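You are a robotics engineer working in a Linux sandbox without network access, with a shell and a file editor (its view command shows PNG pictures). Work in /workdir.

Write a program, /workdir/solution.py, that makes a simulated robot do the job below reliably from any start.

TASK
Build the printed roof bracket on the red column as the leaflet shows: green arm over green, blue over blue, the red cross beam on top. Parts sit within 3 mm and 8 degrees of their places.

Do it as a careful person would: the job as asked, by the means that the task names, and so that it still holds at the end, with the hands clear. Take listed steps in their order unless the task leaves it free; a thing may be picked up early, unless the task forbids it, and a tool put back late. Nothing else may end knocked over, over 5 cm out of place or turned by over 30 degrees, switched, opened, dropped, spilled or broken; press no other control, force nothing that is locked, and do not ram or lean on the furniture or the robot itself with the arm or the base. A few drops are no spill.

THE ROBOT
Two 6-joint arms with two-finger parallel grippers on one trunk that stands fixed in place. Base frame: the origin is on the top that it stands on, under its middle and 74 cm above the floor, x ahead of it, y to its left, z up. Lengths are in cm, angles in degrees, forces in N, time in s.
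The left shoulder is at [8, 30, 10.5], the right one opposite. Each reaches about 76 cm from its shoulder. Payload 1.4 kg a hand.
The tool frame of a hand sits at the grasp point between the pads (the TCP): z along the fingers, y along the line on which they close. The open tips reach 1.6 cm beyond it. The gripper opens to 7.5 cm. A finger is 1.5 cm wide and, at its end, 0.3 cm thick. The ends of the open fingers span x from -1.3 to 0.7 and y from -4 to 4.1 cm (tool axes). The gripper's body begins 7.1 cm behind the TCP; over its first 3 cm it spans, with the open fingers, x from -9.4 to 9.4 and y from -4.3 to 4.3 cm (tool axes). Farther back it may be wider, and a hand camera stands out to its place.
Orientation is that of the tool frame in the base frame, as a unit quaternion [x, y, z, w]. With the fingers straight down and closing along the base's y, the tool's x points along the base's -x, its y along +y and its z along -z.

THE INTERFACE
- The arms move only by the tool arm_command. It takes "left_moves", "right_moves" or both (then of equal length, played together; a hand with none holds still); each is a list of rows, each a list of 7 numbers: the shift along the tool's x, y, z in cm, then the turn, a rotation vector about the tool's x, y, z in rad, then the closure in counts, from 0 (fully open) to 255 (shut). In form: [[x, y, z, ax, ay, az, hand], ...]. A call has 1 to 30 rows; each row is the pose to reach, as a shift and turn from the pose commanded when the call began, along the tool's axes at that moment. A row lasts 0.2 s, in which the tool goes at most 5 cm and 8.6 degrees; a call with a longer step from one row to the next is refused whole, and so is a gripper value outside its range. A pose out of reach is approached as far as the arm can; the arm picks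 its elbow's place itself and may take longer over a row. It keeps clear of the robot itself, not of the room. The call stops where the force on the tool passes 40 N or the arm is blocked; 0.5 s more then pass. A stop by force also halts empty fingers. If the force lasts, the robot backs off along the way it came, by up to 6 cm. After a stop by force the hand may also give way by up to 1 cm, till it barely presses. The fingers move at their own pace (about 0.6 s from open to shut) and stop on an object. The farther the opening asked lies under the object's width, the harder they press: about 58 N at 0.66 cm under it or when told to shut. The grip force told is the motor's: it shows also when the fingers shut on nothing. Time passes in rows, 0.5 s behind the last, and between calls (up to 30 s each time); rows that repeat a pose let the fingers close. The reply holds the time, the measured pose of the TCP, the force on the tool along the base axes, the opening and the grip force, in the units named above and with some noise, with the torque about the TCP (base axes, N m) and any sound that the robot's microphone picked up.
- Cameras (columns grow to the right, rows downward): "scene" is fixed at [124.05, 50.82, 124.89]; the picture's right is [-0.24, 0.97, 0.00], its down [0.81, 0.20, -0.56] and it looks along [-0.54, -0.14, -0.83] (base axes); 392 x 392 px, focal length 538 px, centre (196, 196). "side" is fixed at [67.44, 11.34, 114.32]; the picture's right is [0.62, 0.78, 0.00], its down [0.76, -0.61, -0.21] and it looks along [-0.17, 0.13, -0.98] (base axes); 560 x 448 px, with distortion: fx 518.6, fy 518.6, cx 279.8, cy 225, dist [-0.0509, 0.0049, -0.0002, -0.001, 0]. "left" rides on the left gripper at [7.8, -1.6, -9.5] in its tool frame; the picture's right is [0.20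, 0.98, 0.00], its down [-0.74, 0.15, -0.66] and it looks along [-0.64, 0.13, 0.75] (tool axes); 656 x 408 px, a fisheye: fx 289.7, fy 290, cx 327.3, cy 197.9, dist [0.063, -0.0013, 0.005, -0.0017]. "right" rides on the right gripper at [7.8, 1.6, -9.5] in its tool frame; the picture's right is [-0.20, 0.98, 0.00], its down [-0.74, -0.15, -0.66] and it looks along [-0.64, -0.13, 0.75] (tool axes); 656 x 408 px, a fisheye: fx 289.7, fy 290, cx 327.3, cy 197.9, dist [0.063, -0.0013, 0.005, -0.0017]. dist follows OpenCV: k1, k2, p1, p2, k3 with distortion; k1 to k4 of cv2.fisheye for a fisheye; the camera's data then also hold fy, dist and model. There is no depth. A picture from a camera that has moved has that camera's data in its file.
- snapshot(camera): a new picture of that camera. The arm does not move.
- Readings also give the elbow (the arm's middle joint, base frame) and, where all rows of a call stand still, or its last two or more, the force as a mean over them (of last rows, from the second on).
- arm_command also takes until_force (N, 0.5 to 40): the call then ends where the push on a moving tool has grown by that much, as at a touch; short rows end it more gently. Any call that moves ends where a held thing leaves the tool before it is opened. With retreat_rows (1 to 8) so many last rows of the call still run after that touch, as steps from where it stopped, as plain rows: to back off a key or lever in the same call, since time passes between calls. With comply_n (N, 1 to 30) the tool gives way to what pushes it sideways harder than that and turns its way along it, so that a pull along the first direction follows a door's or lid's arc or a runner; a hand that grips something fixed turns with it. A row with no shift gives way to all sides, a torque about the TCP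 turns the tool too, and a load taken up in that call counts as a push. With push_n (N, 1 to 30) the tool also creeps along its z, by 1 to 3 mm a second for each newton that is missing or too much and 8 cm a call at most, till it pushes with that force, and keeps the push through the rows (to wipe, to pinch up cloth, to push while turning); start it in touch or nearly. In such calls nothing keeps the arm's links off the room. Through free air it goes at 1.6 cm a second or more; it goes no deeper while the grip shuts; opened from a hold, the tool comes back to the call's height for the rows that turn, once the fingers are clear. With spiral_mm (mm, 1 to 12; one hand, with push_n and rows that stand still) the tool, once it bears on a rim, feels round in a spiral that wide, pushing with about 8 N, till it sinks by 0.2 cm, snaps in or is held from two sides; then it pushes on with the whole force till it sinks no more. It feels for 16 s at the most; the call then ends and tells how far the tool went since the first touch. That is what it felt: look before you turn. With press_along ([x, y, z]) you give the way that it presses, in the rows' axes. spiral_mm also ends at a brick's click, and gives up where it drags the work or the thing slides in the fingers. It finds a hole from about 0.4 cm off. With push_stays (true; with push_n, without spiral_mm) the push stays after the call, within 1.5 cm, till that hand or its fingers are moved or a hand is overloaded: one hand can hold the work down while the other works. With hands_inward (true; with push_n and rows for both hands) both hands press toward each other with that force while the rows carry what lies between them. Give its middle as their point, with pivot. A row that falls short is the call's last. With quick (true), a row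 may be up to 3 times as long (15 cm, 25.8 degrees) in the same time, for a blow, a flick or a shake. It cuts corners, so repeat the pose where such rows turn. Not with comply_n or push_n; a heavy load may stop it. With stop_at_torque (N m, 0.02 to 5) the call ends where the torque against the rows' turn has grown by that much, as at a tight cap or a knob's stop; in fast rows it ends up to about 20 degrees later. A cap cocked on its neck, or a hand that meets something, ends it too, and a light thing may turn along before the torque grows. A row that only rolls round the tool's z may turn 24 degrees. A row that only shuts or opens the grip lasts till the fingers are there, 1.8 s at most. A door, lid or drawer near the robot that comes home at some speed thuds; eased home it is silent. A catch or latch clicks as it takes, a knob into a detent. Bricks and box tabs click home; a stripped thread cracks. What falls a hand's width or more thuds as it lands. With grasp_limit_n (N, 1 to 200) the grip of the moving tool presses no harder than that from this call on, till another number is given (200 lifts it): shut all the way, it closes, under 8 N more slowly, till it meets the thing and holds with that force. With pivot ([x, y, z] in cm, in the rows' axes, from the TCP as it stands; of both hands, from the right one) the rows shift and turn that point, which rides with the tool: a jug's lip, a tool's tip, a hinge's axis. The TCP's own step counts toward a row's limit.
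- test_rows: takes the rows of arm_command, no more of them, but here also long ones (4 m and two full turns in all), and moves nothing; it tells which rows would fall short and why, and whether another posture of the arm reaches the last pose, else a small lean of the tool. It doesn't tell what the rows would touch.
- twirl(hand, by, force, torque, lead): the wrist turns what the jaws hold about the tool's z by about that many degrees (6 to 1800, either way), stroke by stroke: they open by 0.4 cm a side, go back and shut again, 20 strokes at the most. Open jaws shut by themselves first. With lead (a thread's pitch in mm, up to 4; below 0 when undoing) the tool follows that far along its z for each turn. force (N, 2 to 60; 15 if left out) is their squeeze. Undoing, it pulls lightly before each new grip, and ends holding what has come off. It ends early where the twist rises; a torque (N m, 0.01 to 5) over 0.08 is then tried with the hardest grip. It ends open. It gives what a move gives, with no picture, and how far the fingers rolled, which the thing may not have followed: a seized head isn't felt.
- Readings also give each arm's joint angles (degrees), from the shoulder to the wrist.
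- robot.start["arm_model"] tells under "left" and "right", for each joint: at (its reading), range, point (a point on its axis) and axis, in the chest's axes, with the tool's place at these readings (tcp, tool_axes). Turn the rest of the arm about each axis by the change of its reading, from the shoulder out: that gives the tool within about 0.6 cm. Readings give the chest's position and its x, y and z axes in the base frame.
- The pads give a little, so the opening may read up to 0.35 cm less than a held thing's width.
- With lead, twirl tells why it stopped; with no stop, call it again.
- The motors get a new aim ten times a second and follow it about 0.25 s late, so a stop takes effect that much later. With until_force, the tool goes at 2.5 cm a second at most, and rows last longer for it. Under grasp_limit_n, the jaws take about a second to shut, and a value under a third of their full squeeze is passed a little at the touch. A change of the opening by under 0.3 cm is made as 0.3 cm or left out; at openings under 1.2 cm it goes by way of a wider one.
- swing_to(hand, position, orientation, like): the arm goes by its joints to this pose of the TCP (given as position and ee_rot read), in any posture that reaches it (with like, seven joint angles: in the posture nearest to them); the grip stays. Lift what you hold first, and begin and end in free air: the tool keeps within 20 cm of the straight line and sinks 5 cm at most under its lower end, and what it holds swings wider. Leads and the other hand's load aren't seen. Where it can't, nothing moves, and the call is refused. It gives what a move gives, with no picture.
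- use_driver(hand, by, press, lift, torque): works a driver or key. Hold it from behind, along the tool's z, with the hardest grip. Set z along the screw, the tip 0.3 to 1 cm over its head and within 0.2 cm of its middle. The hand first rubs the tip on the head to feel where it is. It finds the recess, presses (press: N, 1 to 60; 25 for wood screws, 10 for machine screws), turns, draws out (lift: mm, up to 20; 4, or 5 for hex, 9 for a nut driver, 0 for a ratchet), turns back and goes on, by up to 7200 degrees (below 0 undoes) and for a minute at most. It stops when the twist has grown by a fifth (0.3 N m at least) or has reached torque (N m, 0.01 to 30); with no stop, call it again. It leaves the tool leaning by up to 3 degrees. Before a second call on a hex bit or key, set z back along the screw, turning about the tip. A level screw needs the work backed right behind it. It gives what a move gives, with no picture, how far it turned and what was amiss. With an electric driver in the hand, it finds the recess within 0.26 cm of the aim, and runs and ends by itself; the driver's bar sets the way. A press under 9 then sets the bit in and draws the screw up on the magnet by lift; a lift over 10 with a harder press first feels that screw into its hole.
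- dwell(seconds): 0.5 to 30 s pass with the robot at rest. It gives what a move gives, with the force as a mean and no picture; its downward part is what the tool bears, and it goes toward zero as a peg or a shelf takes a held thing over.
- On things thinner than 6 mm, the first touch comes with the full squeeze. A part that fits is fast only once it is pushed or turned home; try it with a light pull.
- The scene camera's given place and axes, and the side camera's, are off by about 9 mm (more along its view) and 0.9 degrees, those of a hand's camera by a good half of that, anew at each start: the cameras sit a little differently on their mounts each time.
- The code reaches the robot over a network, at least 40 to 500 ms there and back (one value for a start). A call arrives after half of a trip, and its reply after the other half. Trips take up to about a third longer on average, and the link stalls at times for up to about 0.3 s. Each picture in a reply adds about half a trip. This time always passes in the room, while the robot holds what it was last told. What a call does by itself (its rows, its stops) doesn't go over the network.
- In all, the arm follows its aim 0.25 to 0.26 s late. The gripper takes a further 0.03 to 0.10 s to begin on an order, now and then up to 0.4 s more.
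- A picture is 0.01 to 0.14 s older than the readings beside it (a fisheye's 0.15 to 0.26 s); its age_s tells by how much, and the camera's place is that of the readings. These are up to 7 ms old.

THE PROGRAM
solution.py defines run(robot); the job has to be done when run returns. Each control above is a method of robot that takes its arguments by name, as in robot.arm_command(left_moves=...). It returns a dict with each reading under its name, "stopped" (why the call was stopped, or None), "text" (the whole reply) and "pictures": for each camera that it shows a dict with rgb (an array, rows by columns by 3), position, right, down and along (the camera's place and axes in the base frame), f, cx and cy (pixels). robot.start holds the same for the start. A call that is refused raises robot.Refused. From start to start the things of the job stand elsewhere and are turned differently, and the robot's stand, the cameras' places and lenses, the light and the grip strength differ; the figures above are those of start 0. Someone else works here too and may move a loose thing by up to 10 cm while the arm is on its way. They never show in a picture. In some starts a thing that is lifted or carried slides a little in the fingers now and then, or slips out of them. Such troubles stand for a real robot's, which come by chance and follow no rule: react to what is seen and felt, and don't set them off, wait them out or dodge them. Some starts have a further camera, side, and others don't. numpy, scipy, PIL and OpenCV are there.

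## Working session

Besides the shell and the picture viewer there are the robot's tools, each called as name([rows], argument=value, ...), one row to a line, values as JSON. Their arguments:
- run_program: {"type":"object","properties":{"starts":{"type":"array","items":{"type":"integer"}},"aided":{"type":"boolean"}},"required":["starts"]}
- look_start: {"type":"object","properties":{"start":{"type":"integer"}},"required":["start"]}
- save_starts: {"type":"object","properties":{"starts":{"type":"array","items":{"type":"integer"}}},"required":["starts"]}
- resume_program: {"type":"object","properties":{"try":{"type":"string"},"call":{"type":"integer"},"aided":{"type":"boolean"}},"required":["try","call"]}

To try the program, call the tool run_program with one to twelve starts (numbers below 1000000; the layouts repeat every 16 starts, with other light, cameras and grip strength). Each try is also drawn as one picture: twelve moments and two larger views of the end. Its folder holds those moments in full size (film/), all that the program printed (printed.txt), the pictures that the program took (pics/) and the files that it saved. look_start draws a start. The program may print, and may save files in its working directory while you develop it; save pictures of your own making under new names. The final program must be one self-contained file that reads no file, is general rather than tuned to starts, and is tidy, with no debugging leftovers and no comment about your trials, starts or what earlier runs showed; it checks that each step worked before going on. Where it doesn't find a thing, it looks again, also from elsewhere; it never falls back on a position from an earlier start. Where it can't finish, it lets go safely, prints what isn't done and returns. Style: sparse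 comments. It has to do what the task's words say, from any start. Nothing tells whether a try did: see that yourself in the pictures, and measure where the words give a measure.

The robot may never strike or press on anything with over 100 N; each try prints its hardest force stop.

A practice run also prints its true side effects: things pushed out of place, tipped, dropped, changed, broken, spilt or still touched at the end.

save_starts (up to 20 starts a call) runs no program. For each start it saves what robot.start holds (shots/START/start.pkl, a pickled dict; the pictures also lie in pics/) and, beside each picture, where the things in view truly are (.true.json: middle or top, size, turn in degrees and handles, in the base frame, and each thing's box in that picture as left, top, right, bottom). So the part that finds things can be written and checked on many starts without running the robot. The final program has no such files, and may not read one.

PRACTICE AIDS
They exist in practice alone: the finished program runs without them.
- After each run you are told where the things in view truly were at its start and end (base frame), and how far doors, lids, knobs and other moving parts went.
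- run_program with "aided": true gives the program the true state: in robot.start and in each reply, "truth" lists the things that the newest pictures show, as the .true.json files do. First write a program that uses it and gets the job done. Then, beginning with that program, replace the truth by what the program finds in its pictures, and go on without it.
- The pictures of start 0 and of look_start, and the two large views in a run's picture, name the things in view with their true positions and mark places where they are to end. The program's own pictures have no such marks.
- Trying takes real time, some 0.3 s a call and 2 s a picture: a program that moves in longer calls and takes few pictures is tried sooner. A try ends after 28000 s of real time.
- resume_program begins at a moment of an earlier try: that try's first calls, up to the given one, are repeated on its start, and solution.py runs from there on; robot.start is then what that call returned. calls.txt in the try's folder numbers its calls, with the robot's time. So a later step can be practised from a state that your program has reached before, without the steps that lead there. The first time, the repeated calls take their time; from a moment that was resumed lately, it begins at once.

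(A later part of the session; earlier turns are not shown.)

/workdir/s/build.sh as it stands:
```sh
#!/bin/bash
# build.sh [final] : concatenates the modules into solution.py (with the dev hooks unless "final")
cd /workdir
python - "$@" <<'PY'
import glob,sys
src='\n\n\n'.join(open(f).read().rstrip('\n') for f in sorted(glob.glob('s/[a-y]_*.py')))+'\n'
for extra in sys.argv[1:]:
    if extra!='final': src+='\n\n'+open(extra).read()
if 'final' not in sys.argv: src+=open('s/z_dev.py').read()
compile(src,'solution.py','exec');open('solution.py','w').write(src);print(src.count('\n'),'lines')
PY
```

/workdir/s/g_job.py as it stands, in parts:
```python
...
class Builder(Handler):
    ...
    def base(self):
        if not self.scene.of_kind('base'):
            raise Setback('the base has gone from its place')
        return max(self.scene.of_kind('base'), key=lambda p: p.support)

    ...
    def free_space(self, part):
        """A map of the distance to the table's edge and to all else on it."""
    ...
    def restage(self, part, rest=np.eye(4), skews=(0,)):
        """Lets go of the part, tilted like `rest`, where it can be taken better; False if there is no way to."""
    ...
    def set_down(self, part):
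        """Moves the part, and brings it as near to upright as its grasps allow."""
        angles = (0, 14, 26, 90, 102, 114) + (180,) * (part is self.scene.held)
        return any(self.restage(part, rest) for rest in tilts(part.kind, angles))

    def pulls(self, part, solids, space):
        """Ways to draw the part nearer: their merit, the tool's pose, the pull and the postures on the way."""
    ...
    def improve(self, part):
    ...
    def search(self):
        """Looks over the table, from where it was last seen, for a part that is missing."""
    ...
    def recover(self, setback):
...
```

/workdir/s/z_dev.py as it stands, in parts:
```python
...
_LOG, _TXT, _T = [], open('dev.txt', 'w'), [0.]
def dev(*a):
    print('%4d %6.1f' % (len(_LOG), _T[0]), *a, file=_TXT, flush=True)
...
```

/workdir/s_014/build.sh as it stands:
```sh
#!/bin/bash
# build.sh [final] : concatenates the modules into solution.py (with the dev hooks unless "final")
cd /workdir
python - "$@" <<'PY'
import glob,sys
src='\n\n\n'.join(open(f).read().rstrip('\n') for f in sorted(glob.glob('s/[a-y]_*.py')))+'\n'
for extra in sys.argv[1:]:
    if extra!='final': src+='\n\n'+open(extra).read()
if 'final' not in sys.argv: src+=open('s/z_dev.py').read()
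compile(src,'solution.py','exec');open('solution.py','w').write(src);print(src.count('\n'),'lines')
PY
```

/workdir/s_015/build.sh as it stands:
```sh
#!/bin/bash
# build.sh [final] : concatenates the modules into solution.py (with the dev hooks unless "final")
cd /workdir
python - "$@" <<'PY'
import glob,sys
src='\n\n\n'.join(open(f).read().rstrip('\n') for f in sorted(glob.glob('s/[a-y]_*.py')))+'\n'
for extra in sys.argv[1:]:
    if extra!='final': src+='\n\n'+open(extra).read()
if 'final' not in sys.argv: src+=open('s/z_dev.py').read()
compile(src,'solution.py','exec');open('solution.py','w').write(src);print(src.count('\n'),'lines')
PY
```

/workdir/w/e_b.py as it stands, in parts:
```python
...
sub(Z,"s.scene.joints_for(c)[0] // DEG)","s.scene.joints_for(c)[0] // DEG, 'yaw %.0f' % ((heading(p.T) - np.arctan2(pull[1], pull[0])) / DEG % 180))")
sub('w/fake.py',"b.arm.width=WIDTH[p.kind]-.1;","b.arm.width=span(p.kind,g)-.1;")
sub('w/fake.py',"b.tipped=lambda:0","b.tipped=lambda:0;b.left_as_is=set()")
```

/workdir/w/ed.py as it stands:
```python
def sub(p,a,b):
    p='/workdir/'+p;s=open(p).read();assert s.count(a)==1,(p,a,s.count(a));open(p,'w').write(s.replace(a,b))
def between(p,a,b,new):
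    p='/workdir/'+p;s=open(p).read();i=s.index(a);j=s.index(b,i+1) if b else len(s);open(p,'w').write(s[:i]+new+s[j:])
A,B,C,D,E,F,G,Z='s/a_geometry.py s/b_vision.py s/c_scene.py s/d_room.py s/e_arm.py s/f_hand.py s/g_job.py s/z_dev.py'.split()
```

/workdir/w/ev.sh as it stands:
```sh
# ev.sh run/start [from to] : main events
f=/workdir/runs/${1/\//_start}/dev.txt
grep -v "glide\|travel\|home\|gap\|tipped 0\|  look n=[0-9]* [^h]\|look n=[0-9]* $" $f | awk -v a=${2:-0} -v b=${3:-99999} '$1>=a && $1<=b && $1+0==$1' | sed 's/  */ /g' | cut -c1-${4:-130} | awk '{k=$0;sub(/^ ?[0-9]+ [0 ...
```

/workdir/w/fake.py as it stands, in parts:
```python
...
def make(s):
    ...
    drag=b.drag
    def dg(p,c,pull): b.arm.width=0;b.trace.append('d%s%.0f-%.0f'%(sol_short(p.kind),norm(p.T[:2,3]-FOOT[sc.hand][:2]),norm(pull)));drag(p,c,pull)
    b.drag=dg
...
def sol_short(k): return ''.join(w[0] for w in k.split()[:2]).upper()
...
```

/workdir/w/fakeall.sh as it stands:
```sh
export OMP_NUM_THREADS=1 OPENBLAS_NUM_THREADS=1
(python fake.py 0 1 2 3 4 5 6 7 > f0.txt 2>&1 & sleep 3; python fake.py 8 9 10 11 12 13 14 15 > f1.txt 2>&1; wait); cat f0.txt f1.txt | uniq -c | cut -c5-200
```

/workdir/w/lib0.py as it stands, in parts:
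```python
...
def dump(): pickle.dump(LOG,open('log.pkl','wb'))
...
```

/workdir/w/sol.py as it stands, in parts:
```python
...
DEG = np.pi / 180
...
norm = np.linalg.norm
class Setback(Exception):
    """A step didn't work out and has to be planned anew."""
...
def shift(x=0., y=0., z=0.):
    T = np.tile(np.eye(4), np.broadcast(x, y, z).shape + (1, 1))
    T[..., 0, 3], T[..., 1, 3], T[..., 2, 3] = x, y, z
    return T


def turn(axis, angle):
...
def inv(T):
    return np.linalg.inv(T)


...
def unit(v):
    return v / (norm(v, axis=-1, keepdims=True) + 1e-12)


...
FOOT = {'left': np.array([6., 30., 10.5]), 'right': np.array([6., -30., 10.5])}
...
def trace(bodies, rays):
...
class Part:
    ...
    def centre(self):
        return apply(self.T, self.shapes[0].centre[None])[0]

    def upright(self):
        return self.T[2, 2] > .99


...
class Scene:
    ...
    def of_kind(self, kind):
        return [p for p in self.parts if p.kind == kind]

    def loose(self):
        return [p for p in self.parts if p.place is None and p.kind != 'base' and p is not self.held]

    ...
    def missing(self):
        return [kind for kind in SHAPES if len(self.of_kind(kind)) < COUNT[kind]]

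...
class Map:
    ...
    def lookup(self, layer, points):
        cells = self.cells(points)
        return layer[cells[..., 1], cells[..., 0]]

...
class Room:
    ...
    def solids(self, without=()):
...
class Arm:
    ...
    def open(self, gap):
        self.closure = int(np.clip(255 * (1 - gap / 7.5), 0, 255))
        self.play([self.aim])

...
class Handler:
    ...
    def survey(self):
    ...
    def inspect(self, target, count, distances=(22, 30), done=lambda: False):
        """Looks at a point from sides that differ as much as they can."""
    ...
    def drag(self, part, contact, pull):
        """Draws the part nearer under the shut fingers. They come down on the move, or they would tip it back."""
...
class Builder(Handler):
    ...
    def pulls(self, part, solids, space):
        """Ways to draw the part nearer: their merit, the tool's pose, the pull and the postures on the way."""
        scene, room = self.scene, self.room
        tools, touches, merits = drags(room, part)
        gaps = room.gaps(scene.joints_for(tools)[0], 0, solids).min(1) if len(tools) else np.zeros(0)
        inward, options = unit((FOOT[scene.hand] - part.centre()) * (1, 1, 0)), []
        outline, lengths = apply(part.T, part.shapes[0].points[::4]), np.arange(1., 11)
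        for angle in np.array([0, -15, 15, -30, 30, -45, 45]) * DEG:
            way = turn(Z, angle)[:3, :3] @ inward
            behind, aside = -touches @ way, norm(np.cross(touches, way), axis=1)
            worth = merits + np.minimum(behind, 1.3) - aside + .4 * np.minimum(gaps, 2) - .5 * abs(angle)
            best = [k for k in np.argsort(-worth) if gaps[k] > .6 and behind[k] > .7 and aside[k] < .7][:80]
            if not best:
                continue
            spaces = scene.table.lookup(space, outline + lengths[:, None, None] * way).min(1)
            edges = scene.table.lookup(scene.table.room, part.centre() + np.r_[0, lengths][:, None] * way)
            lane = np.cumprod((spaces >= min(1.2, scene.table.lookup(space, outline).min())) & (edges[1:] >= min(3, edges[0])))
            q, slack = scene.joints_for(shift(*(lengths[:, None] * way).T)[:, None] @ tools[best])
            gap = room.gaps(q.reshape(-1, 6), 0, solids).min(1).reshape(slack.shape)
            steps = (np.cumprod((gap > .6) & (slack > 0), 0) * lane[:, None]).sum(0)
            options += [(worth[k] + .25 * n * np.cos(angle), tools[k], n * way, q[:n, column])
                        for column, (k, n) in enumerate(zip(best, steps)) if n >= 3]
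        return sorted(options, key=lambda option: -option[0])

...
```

```bash
cd /workdir/w; cat > e1.py <<'EOF'
from ed import *
sub(G,'np.array([0, -15, 15, -30, 30, -45, 45]) * DEG','np.array([0, -10, 10, -20, 20]) * DEG')
sub(G,'if n >= 3]','if n >= 2]')
sub('w/fake.py',"b.trace.append('d%s%.0f-%.0f'%(sol_short(p.kind),norm(p.T[:2,3]-FOOT[sc.hand][:2]),norm(pull)))","b.trace.append('d%s%.0f-%.0f@%.0f/%.0f'%(sol_short(p.kind),norm(p.T[:2,3]-FOOT[sc.hand][:2]),norm(pull),np.degrees(np.arccos(np.clip(unit(pull[:2])@unit(FOOT[sc.hand][:2]-p.T[:2,3]),-1,1))),np.degrees(np.arccos(-c[2,2]))))")
EOF
python e1.py; bash fakeall.sh | sed 's/ C SG SB.*CB//'
```

```text
  1 0 B* B* dB65-10@0/50 B* dB69-10@0/50 B* calls 318 rows 2239 t29
  1 1 B* B* B* B* dB69-10@10/66 B* B* calls 338 rows 2322 t33
  1 2 B* B* dB68-10@10/58 B* dB73-2@0/62 dCB58-4@0/58 dB72-4@10/58 CB* CB* dB68-5@0/54 CB* CB* dB76-10@20/70 dB67-10@0/54 B* calls 425 rows 2947 t58
  1 3 B* B* B* B* calls 298 rows 2065 t23
  1 4 B* B* SG~ B* dB70-10@0/58 dB61-5@20/46 B* CB* dB73-10@10/66 dB64-10@10/66 B* calls 383 rows 2684 t37
  1 5 B* B* dB66-10@0/66 B* dB70-10@20/58 B* dB76-9@20/70 dB68-10@20/50 B* calls 352 rows 2461 t35
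  1 6 B* B* B* B* B* B* calls 343 rows 2236 t31
  1 7 B* CB* dB69-10@20/62 B* calls 294 rows 1978 t25
  1 8 B* B* CB* dB69-9@20/58 B* calls 309 rows 2244 t40
  1 9 B* CB* B* dB75-10@20/66 dB67-10@20/46 dB58-2@20/50 dB56-3@20/38 B~ calls 336 rows 2425 t36
  1 10 B* calls 268 rows 1768 t15
  1 11 B* calls 253 rows 1703 t20
  1 12 B* dB67-10@20/50 B* calls 278 rows 1993 t27
  1 13 B* dB66-3@20/54 B* calls 293 rows 1976 t19
  1 14 B* B* B* B* dB74-8@10/70 dB66-8@10/62 B* calls 332 rows 2325 t36
  1 15 B* dB61-7@10/42 B* dB65-10@10/46 B~ CB* calls 319 rows 2180 t32
```

```bash
cd /workdir/w; cat > soak1.py <<'EOF'
_all_drags = drags
_BAND = [38, 75]
def drags(room, part):
    tools, touch, merits = _all_drags(room, part)
    pitch = np.degrees(np.arccos(-tools[:, 2, 2]))
    keep = (pitch > _BAND[0] - .5) & (pitch < _BAND[1] + .5)
    return tools[keep], touch[keep], merits[keep]

def _truth_near(p):
    tr = [l[2].get('truth') for l in _LOG if l[0] == 'snapshot'][-1] or []
    t = [x for x in tr if x['name'] == 'bearing block']
    return min(t, key=lambda x: norm(np.array(x['centre'][:2]) - p[:2])) if t else None

def _build(self):
    global PRESS
    self.survey()
    if 'base' not in self.scene.missing():
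        self.inspect(self.base().centre(), 3)
    scene, rnd, setback, drags_done = self.scene, np.random.default_rng(int(time.time())), None, 0
    foot = FOOT[scene.hand]
    spots = self.spots
    def far_spots(part):
        table = scene.table
        az, r, yaw = rnd.uniform((-1.7, 57, 0), (1.7, 66, 6.28), (6000, 3)).T
        T = shift(foot[0] + r * np.cos(az), foot[1] + r * np.sin(az)) @ turn(Z, yaw)
        free = self.free_space(part)
        lane = [shift(-d * np.cos(az), -d * np.sin(az))[:, :3, 3] + T[:, :3, 3] for d in (0, 4, 8, 12, 16, 20, 24)]
        room = np.min([table.lookup(free, p) for p in lane], 0)
        ok = (table.lookup(table.room, T[:, :3, 3]) > 7) & (table.lookup(free, lane[0]) > 4) & (T[:, 0, 3] > 10)
        if scene.leaflet is not None:
            ok &= (inv(scene.leaflet) @ T)[:, 1, 3] < -4
        for i in np.flatnonzero(ok)[np.argsort(-np.minimum(room[ok], 7) - rnd.random(ok.sum()))][:30]:
            yield T[i], 1.
    while _T[0] < 2300:
        try:
            if setback:
                self.recover(setback)
            setback = None
            self.handled.clear()
            scene.dropped.intersection_update(scene.missing())
            if scene.missing() and not scene.held:
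                self.search(); continue
            if scene.held:
                assert self.set_down(scene.held); self.regrip = False; continue
            PRESS, _BAND[:] = .8, (38, 75)
            down = [p for p in scene.loose() if not p.upright()]
            if down:
                dev('RIGHT', down[0].centre(), down[0].T[2, :3])
                if not self.improve(down[0]): raise Setback('cannot right')
                continue
            blocks = sorted(scene.of_kind('block'), key=lambda p: -norm(p.T[:2, 3] - foot[:2]))
            done = False
            for p in blocks:
                r = norm(p.T[:2, 3] - foot[:2])
                if r < 54: break
                for attempt in range(3):
                    _BAND[:] = [(46, 54), (58, 62), (66, 75), (66, 75)][rnd.integers(4)] if r < 68 else (38, 75)
                    PRESS = rnd.choice([.8, .8, 1.3])
                    options = self.pulls(p, self.room.solids([p]), self.free_space(p))
                    if options: break
                if not options: continue
                out = unit((p.T[:3, 3] - foot) * (1, 1, 0))
                angles = np.array([round(np.degrees(np.arctan2(np.cross(-out, o[2])[2], -out @ o[2]))) for o in options])
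                o = options[np.flatnonzero(angles == rnd.choice(np.unique(angles)))[0]]
                pull = unit(o[2]) * min(norm(o[2]), 4)
                T0 = p.T
                self.drag(p, o[1], pull)
                t = _truth_near(T0[:3, 3] + pull / 2)
                dev('RESULT', 'r %.0f press %.1f pitch %.0f angle %.0f worth %.2f' % (r, PRESS, np.degrees(np.arccos(-o[1][2, 2])), np.degrees(np.arctan2(np.cross(-out, pull)[2], -out @ pull)), o[0]), t and t['centre'], t and t['yaw'])
                _DRAGS.append((T0, o[1], pull, PRESS, t, len(_LOG))); pickle.dump(_DRAGS, open('drags.pkl', 'wb'))
                done = True
                break
            if not done:
                self.spots = far_spots
                try:
                    if not any(self.restage(p) for p in blocks if norm(p.T[:2, 3] - foot[:2]) < 60): raise Setback('nothing to do')
                finally:
                    self.spots = spots
        except Setback as error:
            setback = error
            self.setbacks[0] += 1
            if self.setbacks[0] > 12: break
_DRAGS = []
Builder.build = _build
EOF
cd ..; sed -i 's/np.array(\[0, -10, 10, -20, 20\])/np.array([0, -10, 10, -20, 20])/' s/g_job.py; s/build.sh w/soak1.py
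```

```text
2392 lines
```

run_program(starts=[2,5,9,14,4,7], aided=true)

```text
start 2: the program ran to its end; ended at 2341 s after 1195 calls; force stops 0; side effects: none; picture: runs/016_start2/film.png
truly, at the start (base frame, cm): column base middle [45.7, 33.9, 4.1], turned 45.0 degrees; cap block middle [17.4, 6.4, 1.5], turned 159.0 degrees; short green arm middle [35.1, 19.3, 1.6], turned 27.0 degrees; short blue arm middle [44.9, 12.8, 1.6], turned 22.0 degrees; bearing block middle [29.0, 6.8, 1.1], turned -37.0 degrees; bearing block middle [52.8, 22.3, 1.1], turned 56.0 degrees; bearing block middle [34.2, 3.3, 1.1], turned -78.0 degrees; bearing block middle [20.7, -2.8, 1.1], turned -121.0 degrees; long green arm middle [25.7, 29.1, 1.6], turned -128.0 degrees; long blue arm middle [29.7, 22.6, 1.6], turned 45.0 degrees; bearing block middle [65.2, 27.3, 1.1], turned -15.0 degrees; bearing block middle [80.3, 44.2, 1.1], turned -65.0 degrees; bearing block middle [73.2, 38.7, 1.1], turned 30.0 degrees; bearing block middle [74.6, 56.1, 1.1], turned 130.0 degrees; cross beam middle [59.9, 52.3, 1.0], turned 93.0 degrees; leaflet middle [28.1, 61.1, 13.3], turned 51.0 degrees
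truly, at the end (base frame, cm): column base middle [45.7, 33.9, 4.1], turned 45.0 degrees; cap block middle [17.4, 6.4, 1.5], turned 159.0 degrees; short green arm middle [35.1, 19.3, 1.6], turned 27.0 degrees; short blue arm middle [44.9, 12.8, 1.6], turned 22.0 degrees; bearing block middle [29.0, 6.8, 1.1], turned -37.0 degrees; bearing block middle [54.1, 62.7, 1.1], turned 41.0 degrees; bearing block middle [34.2, 3.3, 1.1], turned -78.0 degrees; bearing block middle [20.7, -2.8, 1.1], turned -121.0 degrees; long green arm middle [25.7, 29.1, 1.6], turned -128.0 degrees; long blue arm middle [29.7, 22.6, 1.6], turned 45.0 degrees; bearing block middle [40.4, 61.8, 1.1], turned -40.0 degrees; bearing block middle [65.3, 42.1, 1.1], turned -100.0 degrees; bearing block middle [58.3, 37.2, 1.1], turned 12.0 degrees; bearing block middle [73.1, 55.5, 1.1], turned 132.0 degrees; cross beam middle [59.9, 52.3, 1.0], turned 93.0 degrees; leaflet middle [23.1, 63.2, 13.3], turned 57.0 degrees
not built in: cap, short green arm, short blue arm, block, block, block, block, long green arm, long blue arm, block, block, block, block, cross beam
calls 1195 looks 261 sim 2341 cpu 484 real 2260

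start 5: the program ran to its end; ended at 1370 s after 702 calls; force stops 0; side effects: none; picture: runs/016_start5/film.png
truly, at the start (base frame, cm): column base middle [45.6, 34.1, 4.1], turned 46.0 degrees; cap block middle [26.8, 6.7, 1.5], turned 153.0 degrees; short green arm middle [21.0, 29.0, 1.6], turned -145.0 degrees; short blue arm middle [19.9, -2.7, 1.6], turned 20.0 degrees; bearing block middle [46.0, 14.6, 1.1], turned 81.0 degrees; bearing block middle [34.7, 38.4, 1.1], turned 43.0 degrees; bearing block middle [41.1, 20.2, 1.1], turned 59.0 degrees; bearing block middle [53.0, 22.3, 1.1], turned -65.0 degrees; long green arm middle [25.5, 26.0, 1.6], turned 48.0 degrees; long blue arm middle [27.4, 21.0, 1.6], turned 43.0 degrees; bearing block middle [43.1, 9.2, 1.1], turned 163.0 degrees; bearing block middle [80.6, 43.2, 1.1], turned 7.0 degrees; bearing block middle [76.0, 36.1, 1.1], turned -161.0 degrees; bearing block middle [72.4, 29.8, 1.1], turned 81.0 degrees; cross beam middle [59.4, 51.6, 1.0], turned 90.0 degrees; leaflet middle [27.5, 56.7, 13.3], turned 45.0 degrees
truly, at the end (base frame, cm): column base middle [45.6, 34.1, 4.1], turned 46.0 degrees; cap block middle [26.8, 6.7, 1.5], turned 153.0 degrees; short green arm middle [21.0, 29.0, 1.6], turned -145.0 degrees; short blue arm middle [19.9, -2.7, 1.6], turned 20.0 degrees; bearing block middle [64.9, 56.8, 1.1], turned 136.0 degrees; bearing block middle [34.7, 38.4, 1.1], turned 43.0 degrees; bearing block middle [50.3, 21.6, 1.1], turned 59.0 degrees; bearing block middle [66.7, 36.4, 1.1], turned -61.0 degrees; long green arm middle [25.5, 26.0, 1.6], turned 48.0 degrees; long blue arm middle [27.4, 21.0, 1.6], turned 43.0 degrees; bearing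 block middle [39.8, 10.1, 1.1], turned 95.0 degrees; bearing block middle [60.0, 35.1, 1.1], turned -5.0 degrees; bearing block middle [65.2, 42.5, 1.1], turned -59.0 degrees; bearing block middle [58.9, 30.2, 1.1], turned 97.0 degrees; cross beam middle [59.4, 51.6, 1.0], turned 90.0 degrees
not built in: cap, short green arm, short blue arm, block, block, block, block, long green arm, long blue arm, block, block, block, block, cross beam
calls 702 looks 180 sim 1370 cpu 235 real 1322

start 9: the program ran to its end; ended at 362 s after 186 calls; force stops 0; side effects: none; picture: runs/016_start9/film.png
truly, at the start (base frame, cm): column base middle [48.1, 30.7, 4.1], turned 40.0 degrees; cap block middle [15.2, 6.0, 1.5], turned 108.0 degrees; short green arm middle [28.8, 31.0, 1.6], turned -130.0 degrees; short blue arm middle [16.2, 22.0, 1.6], turned -147.0 degrees; bearing block middle [50.5, 5.6, 1.1], turned -130.0 degrees; bearing block middle [26.7, -3.6, 1.1], turned -51.0 degrees; bearing block middle [43.9, -1.5, 1.1], turned -61.0 degrees; bearing block middle [37.4, -3.1, 1.1], turned -180.0 degrees; long green arm middle [25.8, 19.4, 1.6], turned 45.0 degrees; long blue arm middle [32.1, 9.8, 1.6], turned -171.0 degrees; bearing block middle [55.2, 19.6, 1.1], turned 9.0 degrees; bearing block middle [43.0, 15.8, 1.1], turned -132.0 degrees; bearing block middle [69.9, 25.9, 1.1], turned -162.0 degrees; bearing block middle [81.0, 38.5, 1.1], turned -174.0 degrees; cross beam middle [63.4, 50.3, 1.0], turned -28.0 degrees; leaflet middle [28.6, 54.3, 13.3], turned 50.0 degrees
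truly, at the end (base frame, cm): column base middle [48.0, 30.7, 4.1], turned 40.0 degrees; cap block middle [15.2, 6.0, 1.5], turned 108.0 degrees; short green arm middle [28.8, 31.0, 1.6], turned -130.0 degrees; short blue arm middle [16.2, 22.0, 1.6], turned -147.0 degrees; bearing block middle [50.5, 5.6, 1.1], turned -130.0 degrees; bearing block middle [26.7, -3.6, 1.1], turned -51.0 degrees; bearing block middle [43.9, -1.5, 1.1], turned -61.0 degrees; bearing block middle [37.4, -3.1, 1.1], turned -180.0 degrees; long green arm middle [25.8, 19.4, 1.6], turned 45.0 degrees; long blue arm middle [32.1, 9.8, 1.6], turned -171.0 degrees; bearing block middle [55.2, 19.6, 1.1], turned 9.0 degrees; bearing block middle [43.0, 15.8, 1.1], turned -132.0 degrees; bearing block middle [59.4, 26.1, 1.1], turned -159.0 degrees; bearing block middle [59.7, 33.4, 1.1], turned -160.0 degrees; cross beam middle [63.4, 50.3, 1.0], turned -28.0 degrees; leaflet middle [28.6, 54.3, 13.3], turned 50.0 degrees
not built in: cap, short green arm, short blue arm, block, block, block, block, long green arm, long blue arm, block, block, block, block, cross beam
calls 186 looks 50 sim 362 cpu 96 real 396

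start 14: the program ran to its end; ended at 702 s after 360 calls; force stops 0; side effects: none; picture: runs/016_start14/film.png
truly, at the start (base frame, cm): column base middle [45.6, 26.9, 4.1], turned 48.0 degrees; cap block middle [15.6, -4.4, 1.5], turned 103.0 degrees; short green arm middle [30.7, 13.3, 1.6], turned -152.0 degrees; short blue arm middle [46.5, 7.8, 1.6], turned 141.0 degrees; bearing block middle [34.8, 3.3, 1.1], turned -132.0 degrees; bearing block middle [19.4, 3.8, 1.1], turned -112.0 degrees; bearing block middle [37.3, -3.3, 1.1], turned 152.0 degrees; bearing block middle [56.5, 8.1, 1.1], turned -75.0 degrees; long green arm middle [23.1, 23.5, 1.6], turned 50.0 degrees; long blue arm middle [25.6, 19.5, 1.6], turned 45.0 degrees; bearing block middle [67.9, 25.0, 1.1], turned 163.0 degrees; bearing block middle [65.4, 18.9, 1.1], turned -26.0 degrees; bearing block middle [52.0, 15.4, 1.1], turned 73.0 degrees; bearing block middle [79.5, 36.6, 1.1], turned -41.0 degrees; cross beam middle [60.3, 44.6, 1.0], turned 91.0 degrees; leaflet middle [31.1, 53.5, 13.3], turned 46.0 degrees
truly, at the end (base frame, cm): column base middle [45.6, 26.9, 4.1], turned 48.0 degrees; cap block middle [15.6, -4.4, 1.5], turned 103.0 degrees; short green arm middle [30.7, 13.3, 1.6], turned -152.0 degrees; short blue arm middle [46.5, 7.8, 1.6], turned 141.0 degrees; bearing block middle [34.8, 3.3, 1.1], turned -132.0 degrees; bearing block middle [59.5, 30.1, 1.1], turned -128.0 degrees; bearing block middle [37.3, -3.3, 1.1], turned 152.0 degrees; bearing block middle [54.0, 9.4, 1.1], turned -73.0 degrees; long green arm middle [23.1, 23.5, 1.6], turned 50.0 degrees; long blue arm middle [25.6, 19.5, 1.6], turned 45.0 degrees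; bearing block middle [59.9, 24.3, 1.1], turned 163.0 degrees; bearing block middle [58.7, 18.5, 1.1], turned -48.0 degrees; bearing block middle [52.0, 15.4, 1.1], turned 73.0 degrees; bearing block middle [66.1, 38.7, 1.1], turned 22.0 degrees; cross beam middle [60.3, 44.6, 1.0], turned 91.0 degrees; leaflet middle [31.1, 53.5, 13.3], turned 46.0 degrees
not built in: cap, short green arm, short blue arm, block, block, block, block, long green arm, long blue arm, block, block, block, block, cross beam
calls 360 looks 86 sim 702 cpu 112 real 673

start 4: the program ran to its end; ended at 2342 s after 1133 calls; force stops 0; side effects: none; picture: runs/016_start4/film.png
truly, at the start (base frame, cm): column base middle [45.1, 35.8, 4.1], turned 43.0 degrees; cap block middle [25.7, 10.1, 1.5], turned 120.0 degrees; short green arm middle [56.0, 19.0, 1.6], turned -100.0 degrees; short blue arm middle [41.7, 18.6, 1.6], turned 15.0 degrees; bearing block middle [30.3, 3.8, 1.1], turned -95.0 degrees; bearing block middle [27.3, -5.3, 1.1], turned 106.0 degrees; bearing block middle [38.3, 27.2, 1.1], turned -38.0 degrees; bearing block middle [47.1, 10.9, 1.1], turned -141.0 degrees; long green arm middle [26.3, 35.8, 1.6], turned 53.0 degrees; long blue arm middle [25.7, 20.3, 1.6], turned 40.0 degrees; bearing block middle [75.3, 41.8, 1.1], turned -130.0 degrees; bearing block middle [56.1, 29.7, 1.1], turned -28.0 degrees; bearing block middle [68.3, 30.8, 1.1], turned -147.0 degrees; bearing block middle [75.3, 52.5, 1.1], turned 164.0 degrees; cross beam middle [60.7, 53.3, 1.0], turned 94.0 degrees; leaflet middle [27.7, 62.0, 13.3], turned 50.0 degrees
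truly, at the end (base frame, cm): column base middle [45.1, 35.8, 4.1], turned 43.0 degrees; cap block middle [25.7, 10.1, 1.5], turned 120.0 degrees; short green arm middle [56.0, 19.0, 1.6], turned -100.0 degrees; short blue arm middle [41.7, 18.6, 1.6], turned 15.0 degrees; bearing block middle [30.3, 3.8, 1.1], turned -95.0 degrees; bearing block middle [54.8, 61.2, 1.1], turned 113.0 degrees; bearing block middle [38.3, 27.2, 1.1], turned -38.0 degrees; bearing block middle [38.3, 7.3, 1.1], turned -51.0 degrees; long green arm middle [26.3, 35.8, 1.6], turned 53.0 degrees; long blue arm middle [25.7, 20.3, 1.6], turned 40.0 degrees; bearing block middle [51.0, 56.9, 1.1], turned -133.0 degrees; bearing block middle [17.0, 4.9, 1.1], turned -134.0 degrees; bearing block middle [48.4, 59.9, 1.1], turned -133.0 degrees; bearing block middle [75.3, 52.5, 1.1], turned 164.0 degrees; cross beam middle [60.7, 53.3, 1.0], turned 94.0 degrees; leaflet middle [27.7, 62.0, 13.3], turned 50.0 degrees
not built in: cap, short green arm, short blue arm, block, block, block, block, long green arm, long blue arm, block, block, block, block, cross beam
calls 1133 looks 241 sim 2342 cpu 322 real 2155

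start 7: the program ran to its end; ended at 2342 s after 1313 calls; force stops 0; side effects: none; picture: runs/016_start7/film.png
truly, at the start (base frame, cm): column base middle [48.7, 39.4, 4.1], turned 46.0 degrees; cap block middle [27.4, -3.7, 1.5], turned 159.0 degrees; short green arm middle [46.1, 5.8, 1.6], turned 31.0 degrees; short blue arm middle [38.9, 10.9, 1.6], turned 76.0 degrees; bearing block middle [54.7, 19.6, 1.1], turned -46.0 degrees; bearing block middle [28.1, 14.8, 1.1], turned 60.0 degrees; bearing block middle [33.4, 38.1, 1.1], turned -135.0 degrees; bearing block middle [32.2, 18.8, 1.1], turned -54.0 degrees; long green arm middle [25.8, 26.5, 1.6], turned 45.0 degrees; long blue arm middle [28.4, 23.4, 1.6], turned 43.0 degrees; bearing block middle [61.4, 21.7, 1.1], turned -55.0 degrees; bearing block middle [49.8, 17.7, 1.1], turned 44.0 degrees; bearing block middle [61.5, 30.9, 1.1], turned -153.0 degrees; bearing block middle [74.9, 36.1, 1.1], turned -6.0 degrees; cross beam middle [65.8, 56.3, 1.0], turned 21.0 degrees; leaflet middle [31.1, 62.5, 13.3], turned 45.0 degrees
truly, at the end (base frame, cm): column base middle [48.7, 39.4, 4.1], turned 46.0 degrees; cap block middle [27.4, -3.7, 1.5], turned 159.0 degrees; short green arm middle [46.1, 5.8, 1.6], turned 31.0 degrees; short blue arm middle [38.9, 10.9, 1.6], turned 76.0 degrees; bearing block middle [55.5, 58.4, 1.1], turned 23.0 degrees; bearing block middle [28.1, 14.8, 1.1], turned 60.0 degrees; bearing block middle [34.5, 46.7, 1.1], turned -136.0 degrees; bearing block middle [32.2, 18.8, 1.1], turned -54.0 degrees; long green arm middle [25.8, 26.5, 1.6], turned 45.0 degrees; long blue arm middle [28.4, 23.4, 1.6], turned 43.0 degrees; bearing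 block middle [19.8, 9.2, 1.1], turned 175.0 degrees; bearing block middle [49.8, 17.7, 1.1], turned 44.0 degrees; bearing block middle [49.6, 57.5, 1.1], turned -72.0 degrees; bearing block middle [40.9, 23.8, 1.1], turned -15.0 degrees; cross beam middle [65.8, 56.3, 1.0], turned 21.0 degrees; leaflet middle [31.1, 62.5, 13.3], turned 45.0 degrees
not built in: cap, short green arm, short blue arm, block, block, block, block, long green arm, long blue arm, block, block, block, block, cross beam
calls 1313 looks 286 sim 2342 cpu 165 real 2047
```

```bash
cd /workdir
s/build.sh; cd runs; for s in 2 5 9 14 4 7; do echo "== $s drags $(grep -c RESULT 016_start$s/dev.txt) tumbled $(grep RESULT 016_start$s/dev.txt | grep -c '1\.[3-9]\]') right $(grep -c RIGHT 016_start$s/dev.txt) search $(grep -c SEARCH 016_start$s/dev.txt)"; grep SETBACK 016_start$s/dev.txt | cut -c21- | sort | uniq -c; grep RESULT 016_start$s/dev.txt | grep '1\.[3-9]\]\|None' | sed 's/  */ /g'; done
```

```text
2306 lines
== 2 drags 55 tumbled 0 right 0 search 4
      1 the block does not show where it was
== 5 drags 30 tumbled 0 right 0 search 8
     11 nothing to do
      1 the block cannot be put there as it is held
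      1 the block does not show where it was
== 9 drags 12 tumbled 0 right 0 search 0
     13 nothing to do
== 14 drags 18 tumbled 0 right 0 search 1
     12 nothing to do
      1 the block lies otherwise than thought
== 4 drags 33 tumbled 2 right 3 search 3
      1 no room for the fingers at the block
 597 1245.0 RESULT r 59 press 0.8 pitch 58 angle -0 worth 5.25 [63.9, 37.0, 1.4] -43.0
 669 1394.7 RESULT r 58 press 1.3 pitch 66 angle -0 worth 3.29 [62.5, 32.3, 1.4] -165.0
== 7 drags 57 tumbled 1 right 1 search 1
      1 the block cannot be put there as it is held
 710 1292.2 RESULT r 61 press 0.8 pitch 66 angle -20 worth 0.57 [56.3, 60.9, 1.4] 47.0
```

```bash
cd /workdir/w; bash ev.sh 016/4 583 760 150 | grep -v " look"; echo; bash ev.sh 016/7 695 760 150 | grep -v " look"; echo; cat ../runs/016_start{2,5,14}/dev.txt | grep -A1 "EXPECT block False" | grep -v "^--" | sed 's/  */ /g' | cut -c1-110
```

```text
 597 1245.0 EXPECT block False (0.582089552238806, 67) [ 2.09 -0.61 1.05]
 597 1245.0 RESULT r 59 press 0.8 pitch 58 angle -0 worth 5.25 [63.9, 37.0, 1.4] -43.0
 597 1245.0 SEARCH ['block']
 608 1271.8 ADOPT True block [62.98 37.72 1.41] up [0.01 0.84 0.55]
 608 1271.8 RIGHT [62.98 37.72 1.41] [0.01 0.84 0.55]
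 608 1271.8 PICK 0.8 block [63.59 38.36 0.83] grasp [-0. -0.1 2.1] lean 34 [ 3. 58. 45. 48. 20. 34.]
 622 1300.3 PUT [16.39 4.99 0. ] tilt 0
 631 1319.1 EXPECT block True (1.0, 62) [-0.12 0.04 1.05]
 631 1319.1 PICK 0.8 block [46.38 11.4 -0.01] grasp [ 0.74 -0. 1.96] lean 37 [-34. 33. 87. 45. 32. 66.]
 643 1346.6 PUT [63.81 33.94 0. ] tilt 0
 652 1363.1 DRAG block [63.85 33.87 0. ] r 58.0 [-2.99 -0.2 0. ] [ 15. 51. 84. -20. -35. 50.] yaw 24
 669 1394.7 EXPECT block False (0.0, 99) [0. 0. 1.05]
 669 1394.7 RESULT r 58 press 1.3 pitch 66 angle -0 worth 3.29 [62.5, 32.3, 1.4] -165.0
 669 1394.7 SEARCH ['block']
 681 1425.0 ADOPT True block [61.6 32.93 1.38] up [ 0.02 -0.85 0.53]
 681 1425.0 RIGHT [61.6 32.93 1.38] [ 0.02 -0.85 0.53]
 681 1425.0 DRAG block [61.85 32.07 0.83] r 55.9 [-9.2 -3.91 0. ] [ 0. 40. 83. 17. -8. -101.] yaw 173
 695 1458.2 EXPECT block True (1.0, 75) [0.76 3.4 0.56]
 695 1458.2 RIGHT [53.91 31.79 1.36] [ 0.01 -0.85 0.53]
 695 1458.2 PICK 0.8 block [54.42 31.06 0.81] grasp [-0. -0.25 2.1 ] lean 36 [ 8. 38. 78. 43. -34. -64.]
 706 1479.6 PUT [37.37 7.55 0. ] tilt 0
 715 1497.1 EXPECT block True (0.8095238095238095, 63) [0.11 0.22 1.05]
 715 1497.1 PICK 0.8 block [26.61 -5.06 -0.01] grasp [ 0.78 -0. 1.86] lean 45 [-56. 8. 129. -5. -16. -16.]
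 718 1507.9 SETBACK no room for the fingers at the block
 718 1507.9 PICK 0.8 block [26.65 -5.04 -0. ] grasp [ 0.7 -0. 2.06] lean 30 [-57. 16. 110. 20. -12. -18.]
 730 1532.3 PUT [52.61 63.67 0. ] tilt 0
 740 1551.8 PICK 0.8 block [52.66 63.88 0.01] grasp [ 0.7 -0. 2.06] lean 30 [34. 58. 42. 48. 9. 15.]
 754 1579.2 PUT [53.75 62.28 0. ] tilt 0

 696 1268.1 DRAG block [57.77 62.56 0. ] r 61.2 [-3.91 -0.84 0. ] [ 18. 50. 82. -14. 32. -52.] yaw 31
 710 1292.2 EXPECT block False (0.3472222222222222, 72) [ 2.27 -0.19 1.05]
 710 1292.2 RESULT r 61 press 0.8 pitch 66 angle -20 worth 0.57 [56.3, 60.9, 1.4] 47.0
 710 1292.2 SEARCH ['block']
 722 1320.0 ADOPT True block [56.42 61.56 1.41] up [ 0.85 -0.02 0.53]
 722 1320.0 RIGHT [56.42 61.56 1.41] [ 0.85 -0.02 0.53]
 722 1320.0 PICK 0.8 block [57.05 62.18 0.85] grasp [0.6 0. 2.1] lean 35 [30. 57. 46. 42. 7. 14.]
 737 1347.2 PUT [20.23 9.49 0. ] tilt 0
 747 1368.4 EXPECT block True (0.9230769230769231, 65) [-0.07 -0.04 1.05]
 747 1368.4 PICK 0.8 block [49.52 56.1 -0. ] grasp [ 0.74 -0. 1.96] lean 38 [31. 32. 92. 19. -7. -8.]
 759 1394.4 PUT [58.13 61.2 0. ] tilt 0

 203 370.6 EXPECT block False (0.6103896103896104, 77) [0.3 0.14 1.05]
 203 370.6 RESULT r 60 press 0.8 pitch 58 angle 10 worth 5.51 [62.0, 27.0, 1.1] -8.0
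 58 116.6 EXPECT block False (0.68, 75) [ 1.59 -0.09 1.05]
 58 116.6 RESULT r 74 press 0.8 pitch 62 angle 10 worth 5.21 [76.9, 42.1, 1.1] 0.0
 82 166.3 EXPECT block False (0.6415094339622641, 53) [0.12 0.1 1.05]
 82 166.3 RESULT r 72 press 0.8 pitch 66 angle 20 worth 4.49 [74.7, 41.3, 1.1] -3.0
 119 233.6 EXPECT block False (0.5384615384615384, 65) [ 0.51 -0.21 1.05]
 119 233.6 RESULT r 69 press 0.8 pitch 54 angle -10 worth 4.28 [71.7, 41.1, 1.1] 0.0
 172 324.6 EXPECT block False (0.0, 99) [ 0. -0. 1.05]
 172 324.6 RESULT r 66 press 0.8 pitch 50 angle -0 worth 4.20 [71.4, 40.8, 1.1] 5.0
 223 423.7 EXPECT block False (0.6, 65) [ 1.81 -0.62 1.05]
 223 423.7 RESULT r 64 press 1.3 pitch 54 angle -0 worth 6.16 [68.7, 34.2, 1.1] -119.0
 347 646.2 EXPECT block False (0.5698924731182796, 93) [0.13 0.12 1.06]
 347 646.2 RESULT r 55 press 0.8 pitch 58 angle -0 worth 3.30 [59.8, 35.6, 1.1] -121.0
 415 781.2 EXPECT block False (0.6052631578947368, 76) [ 0.52 -0.25 1.05]
 415 781.2 RESULT r 60 press 0.8 pitch 58 angle 10 worth 3.01 [64.5, 39.6, 1.1] 41.0
 61 128.4 EXPECT block False (0.6153846153846154, 78) [ 0.02 -0.28 1.05]
 61 128.4 RESULT r 72 press 0.8 pitch 66 angle -20 worth 4.26 [74.3, 36.4, 1.1] -30.0
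```

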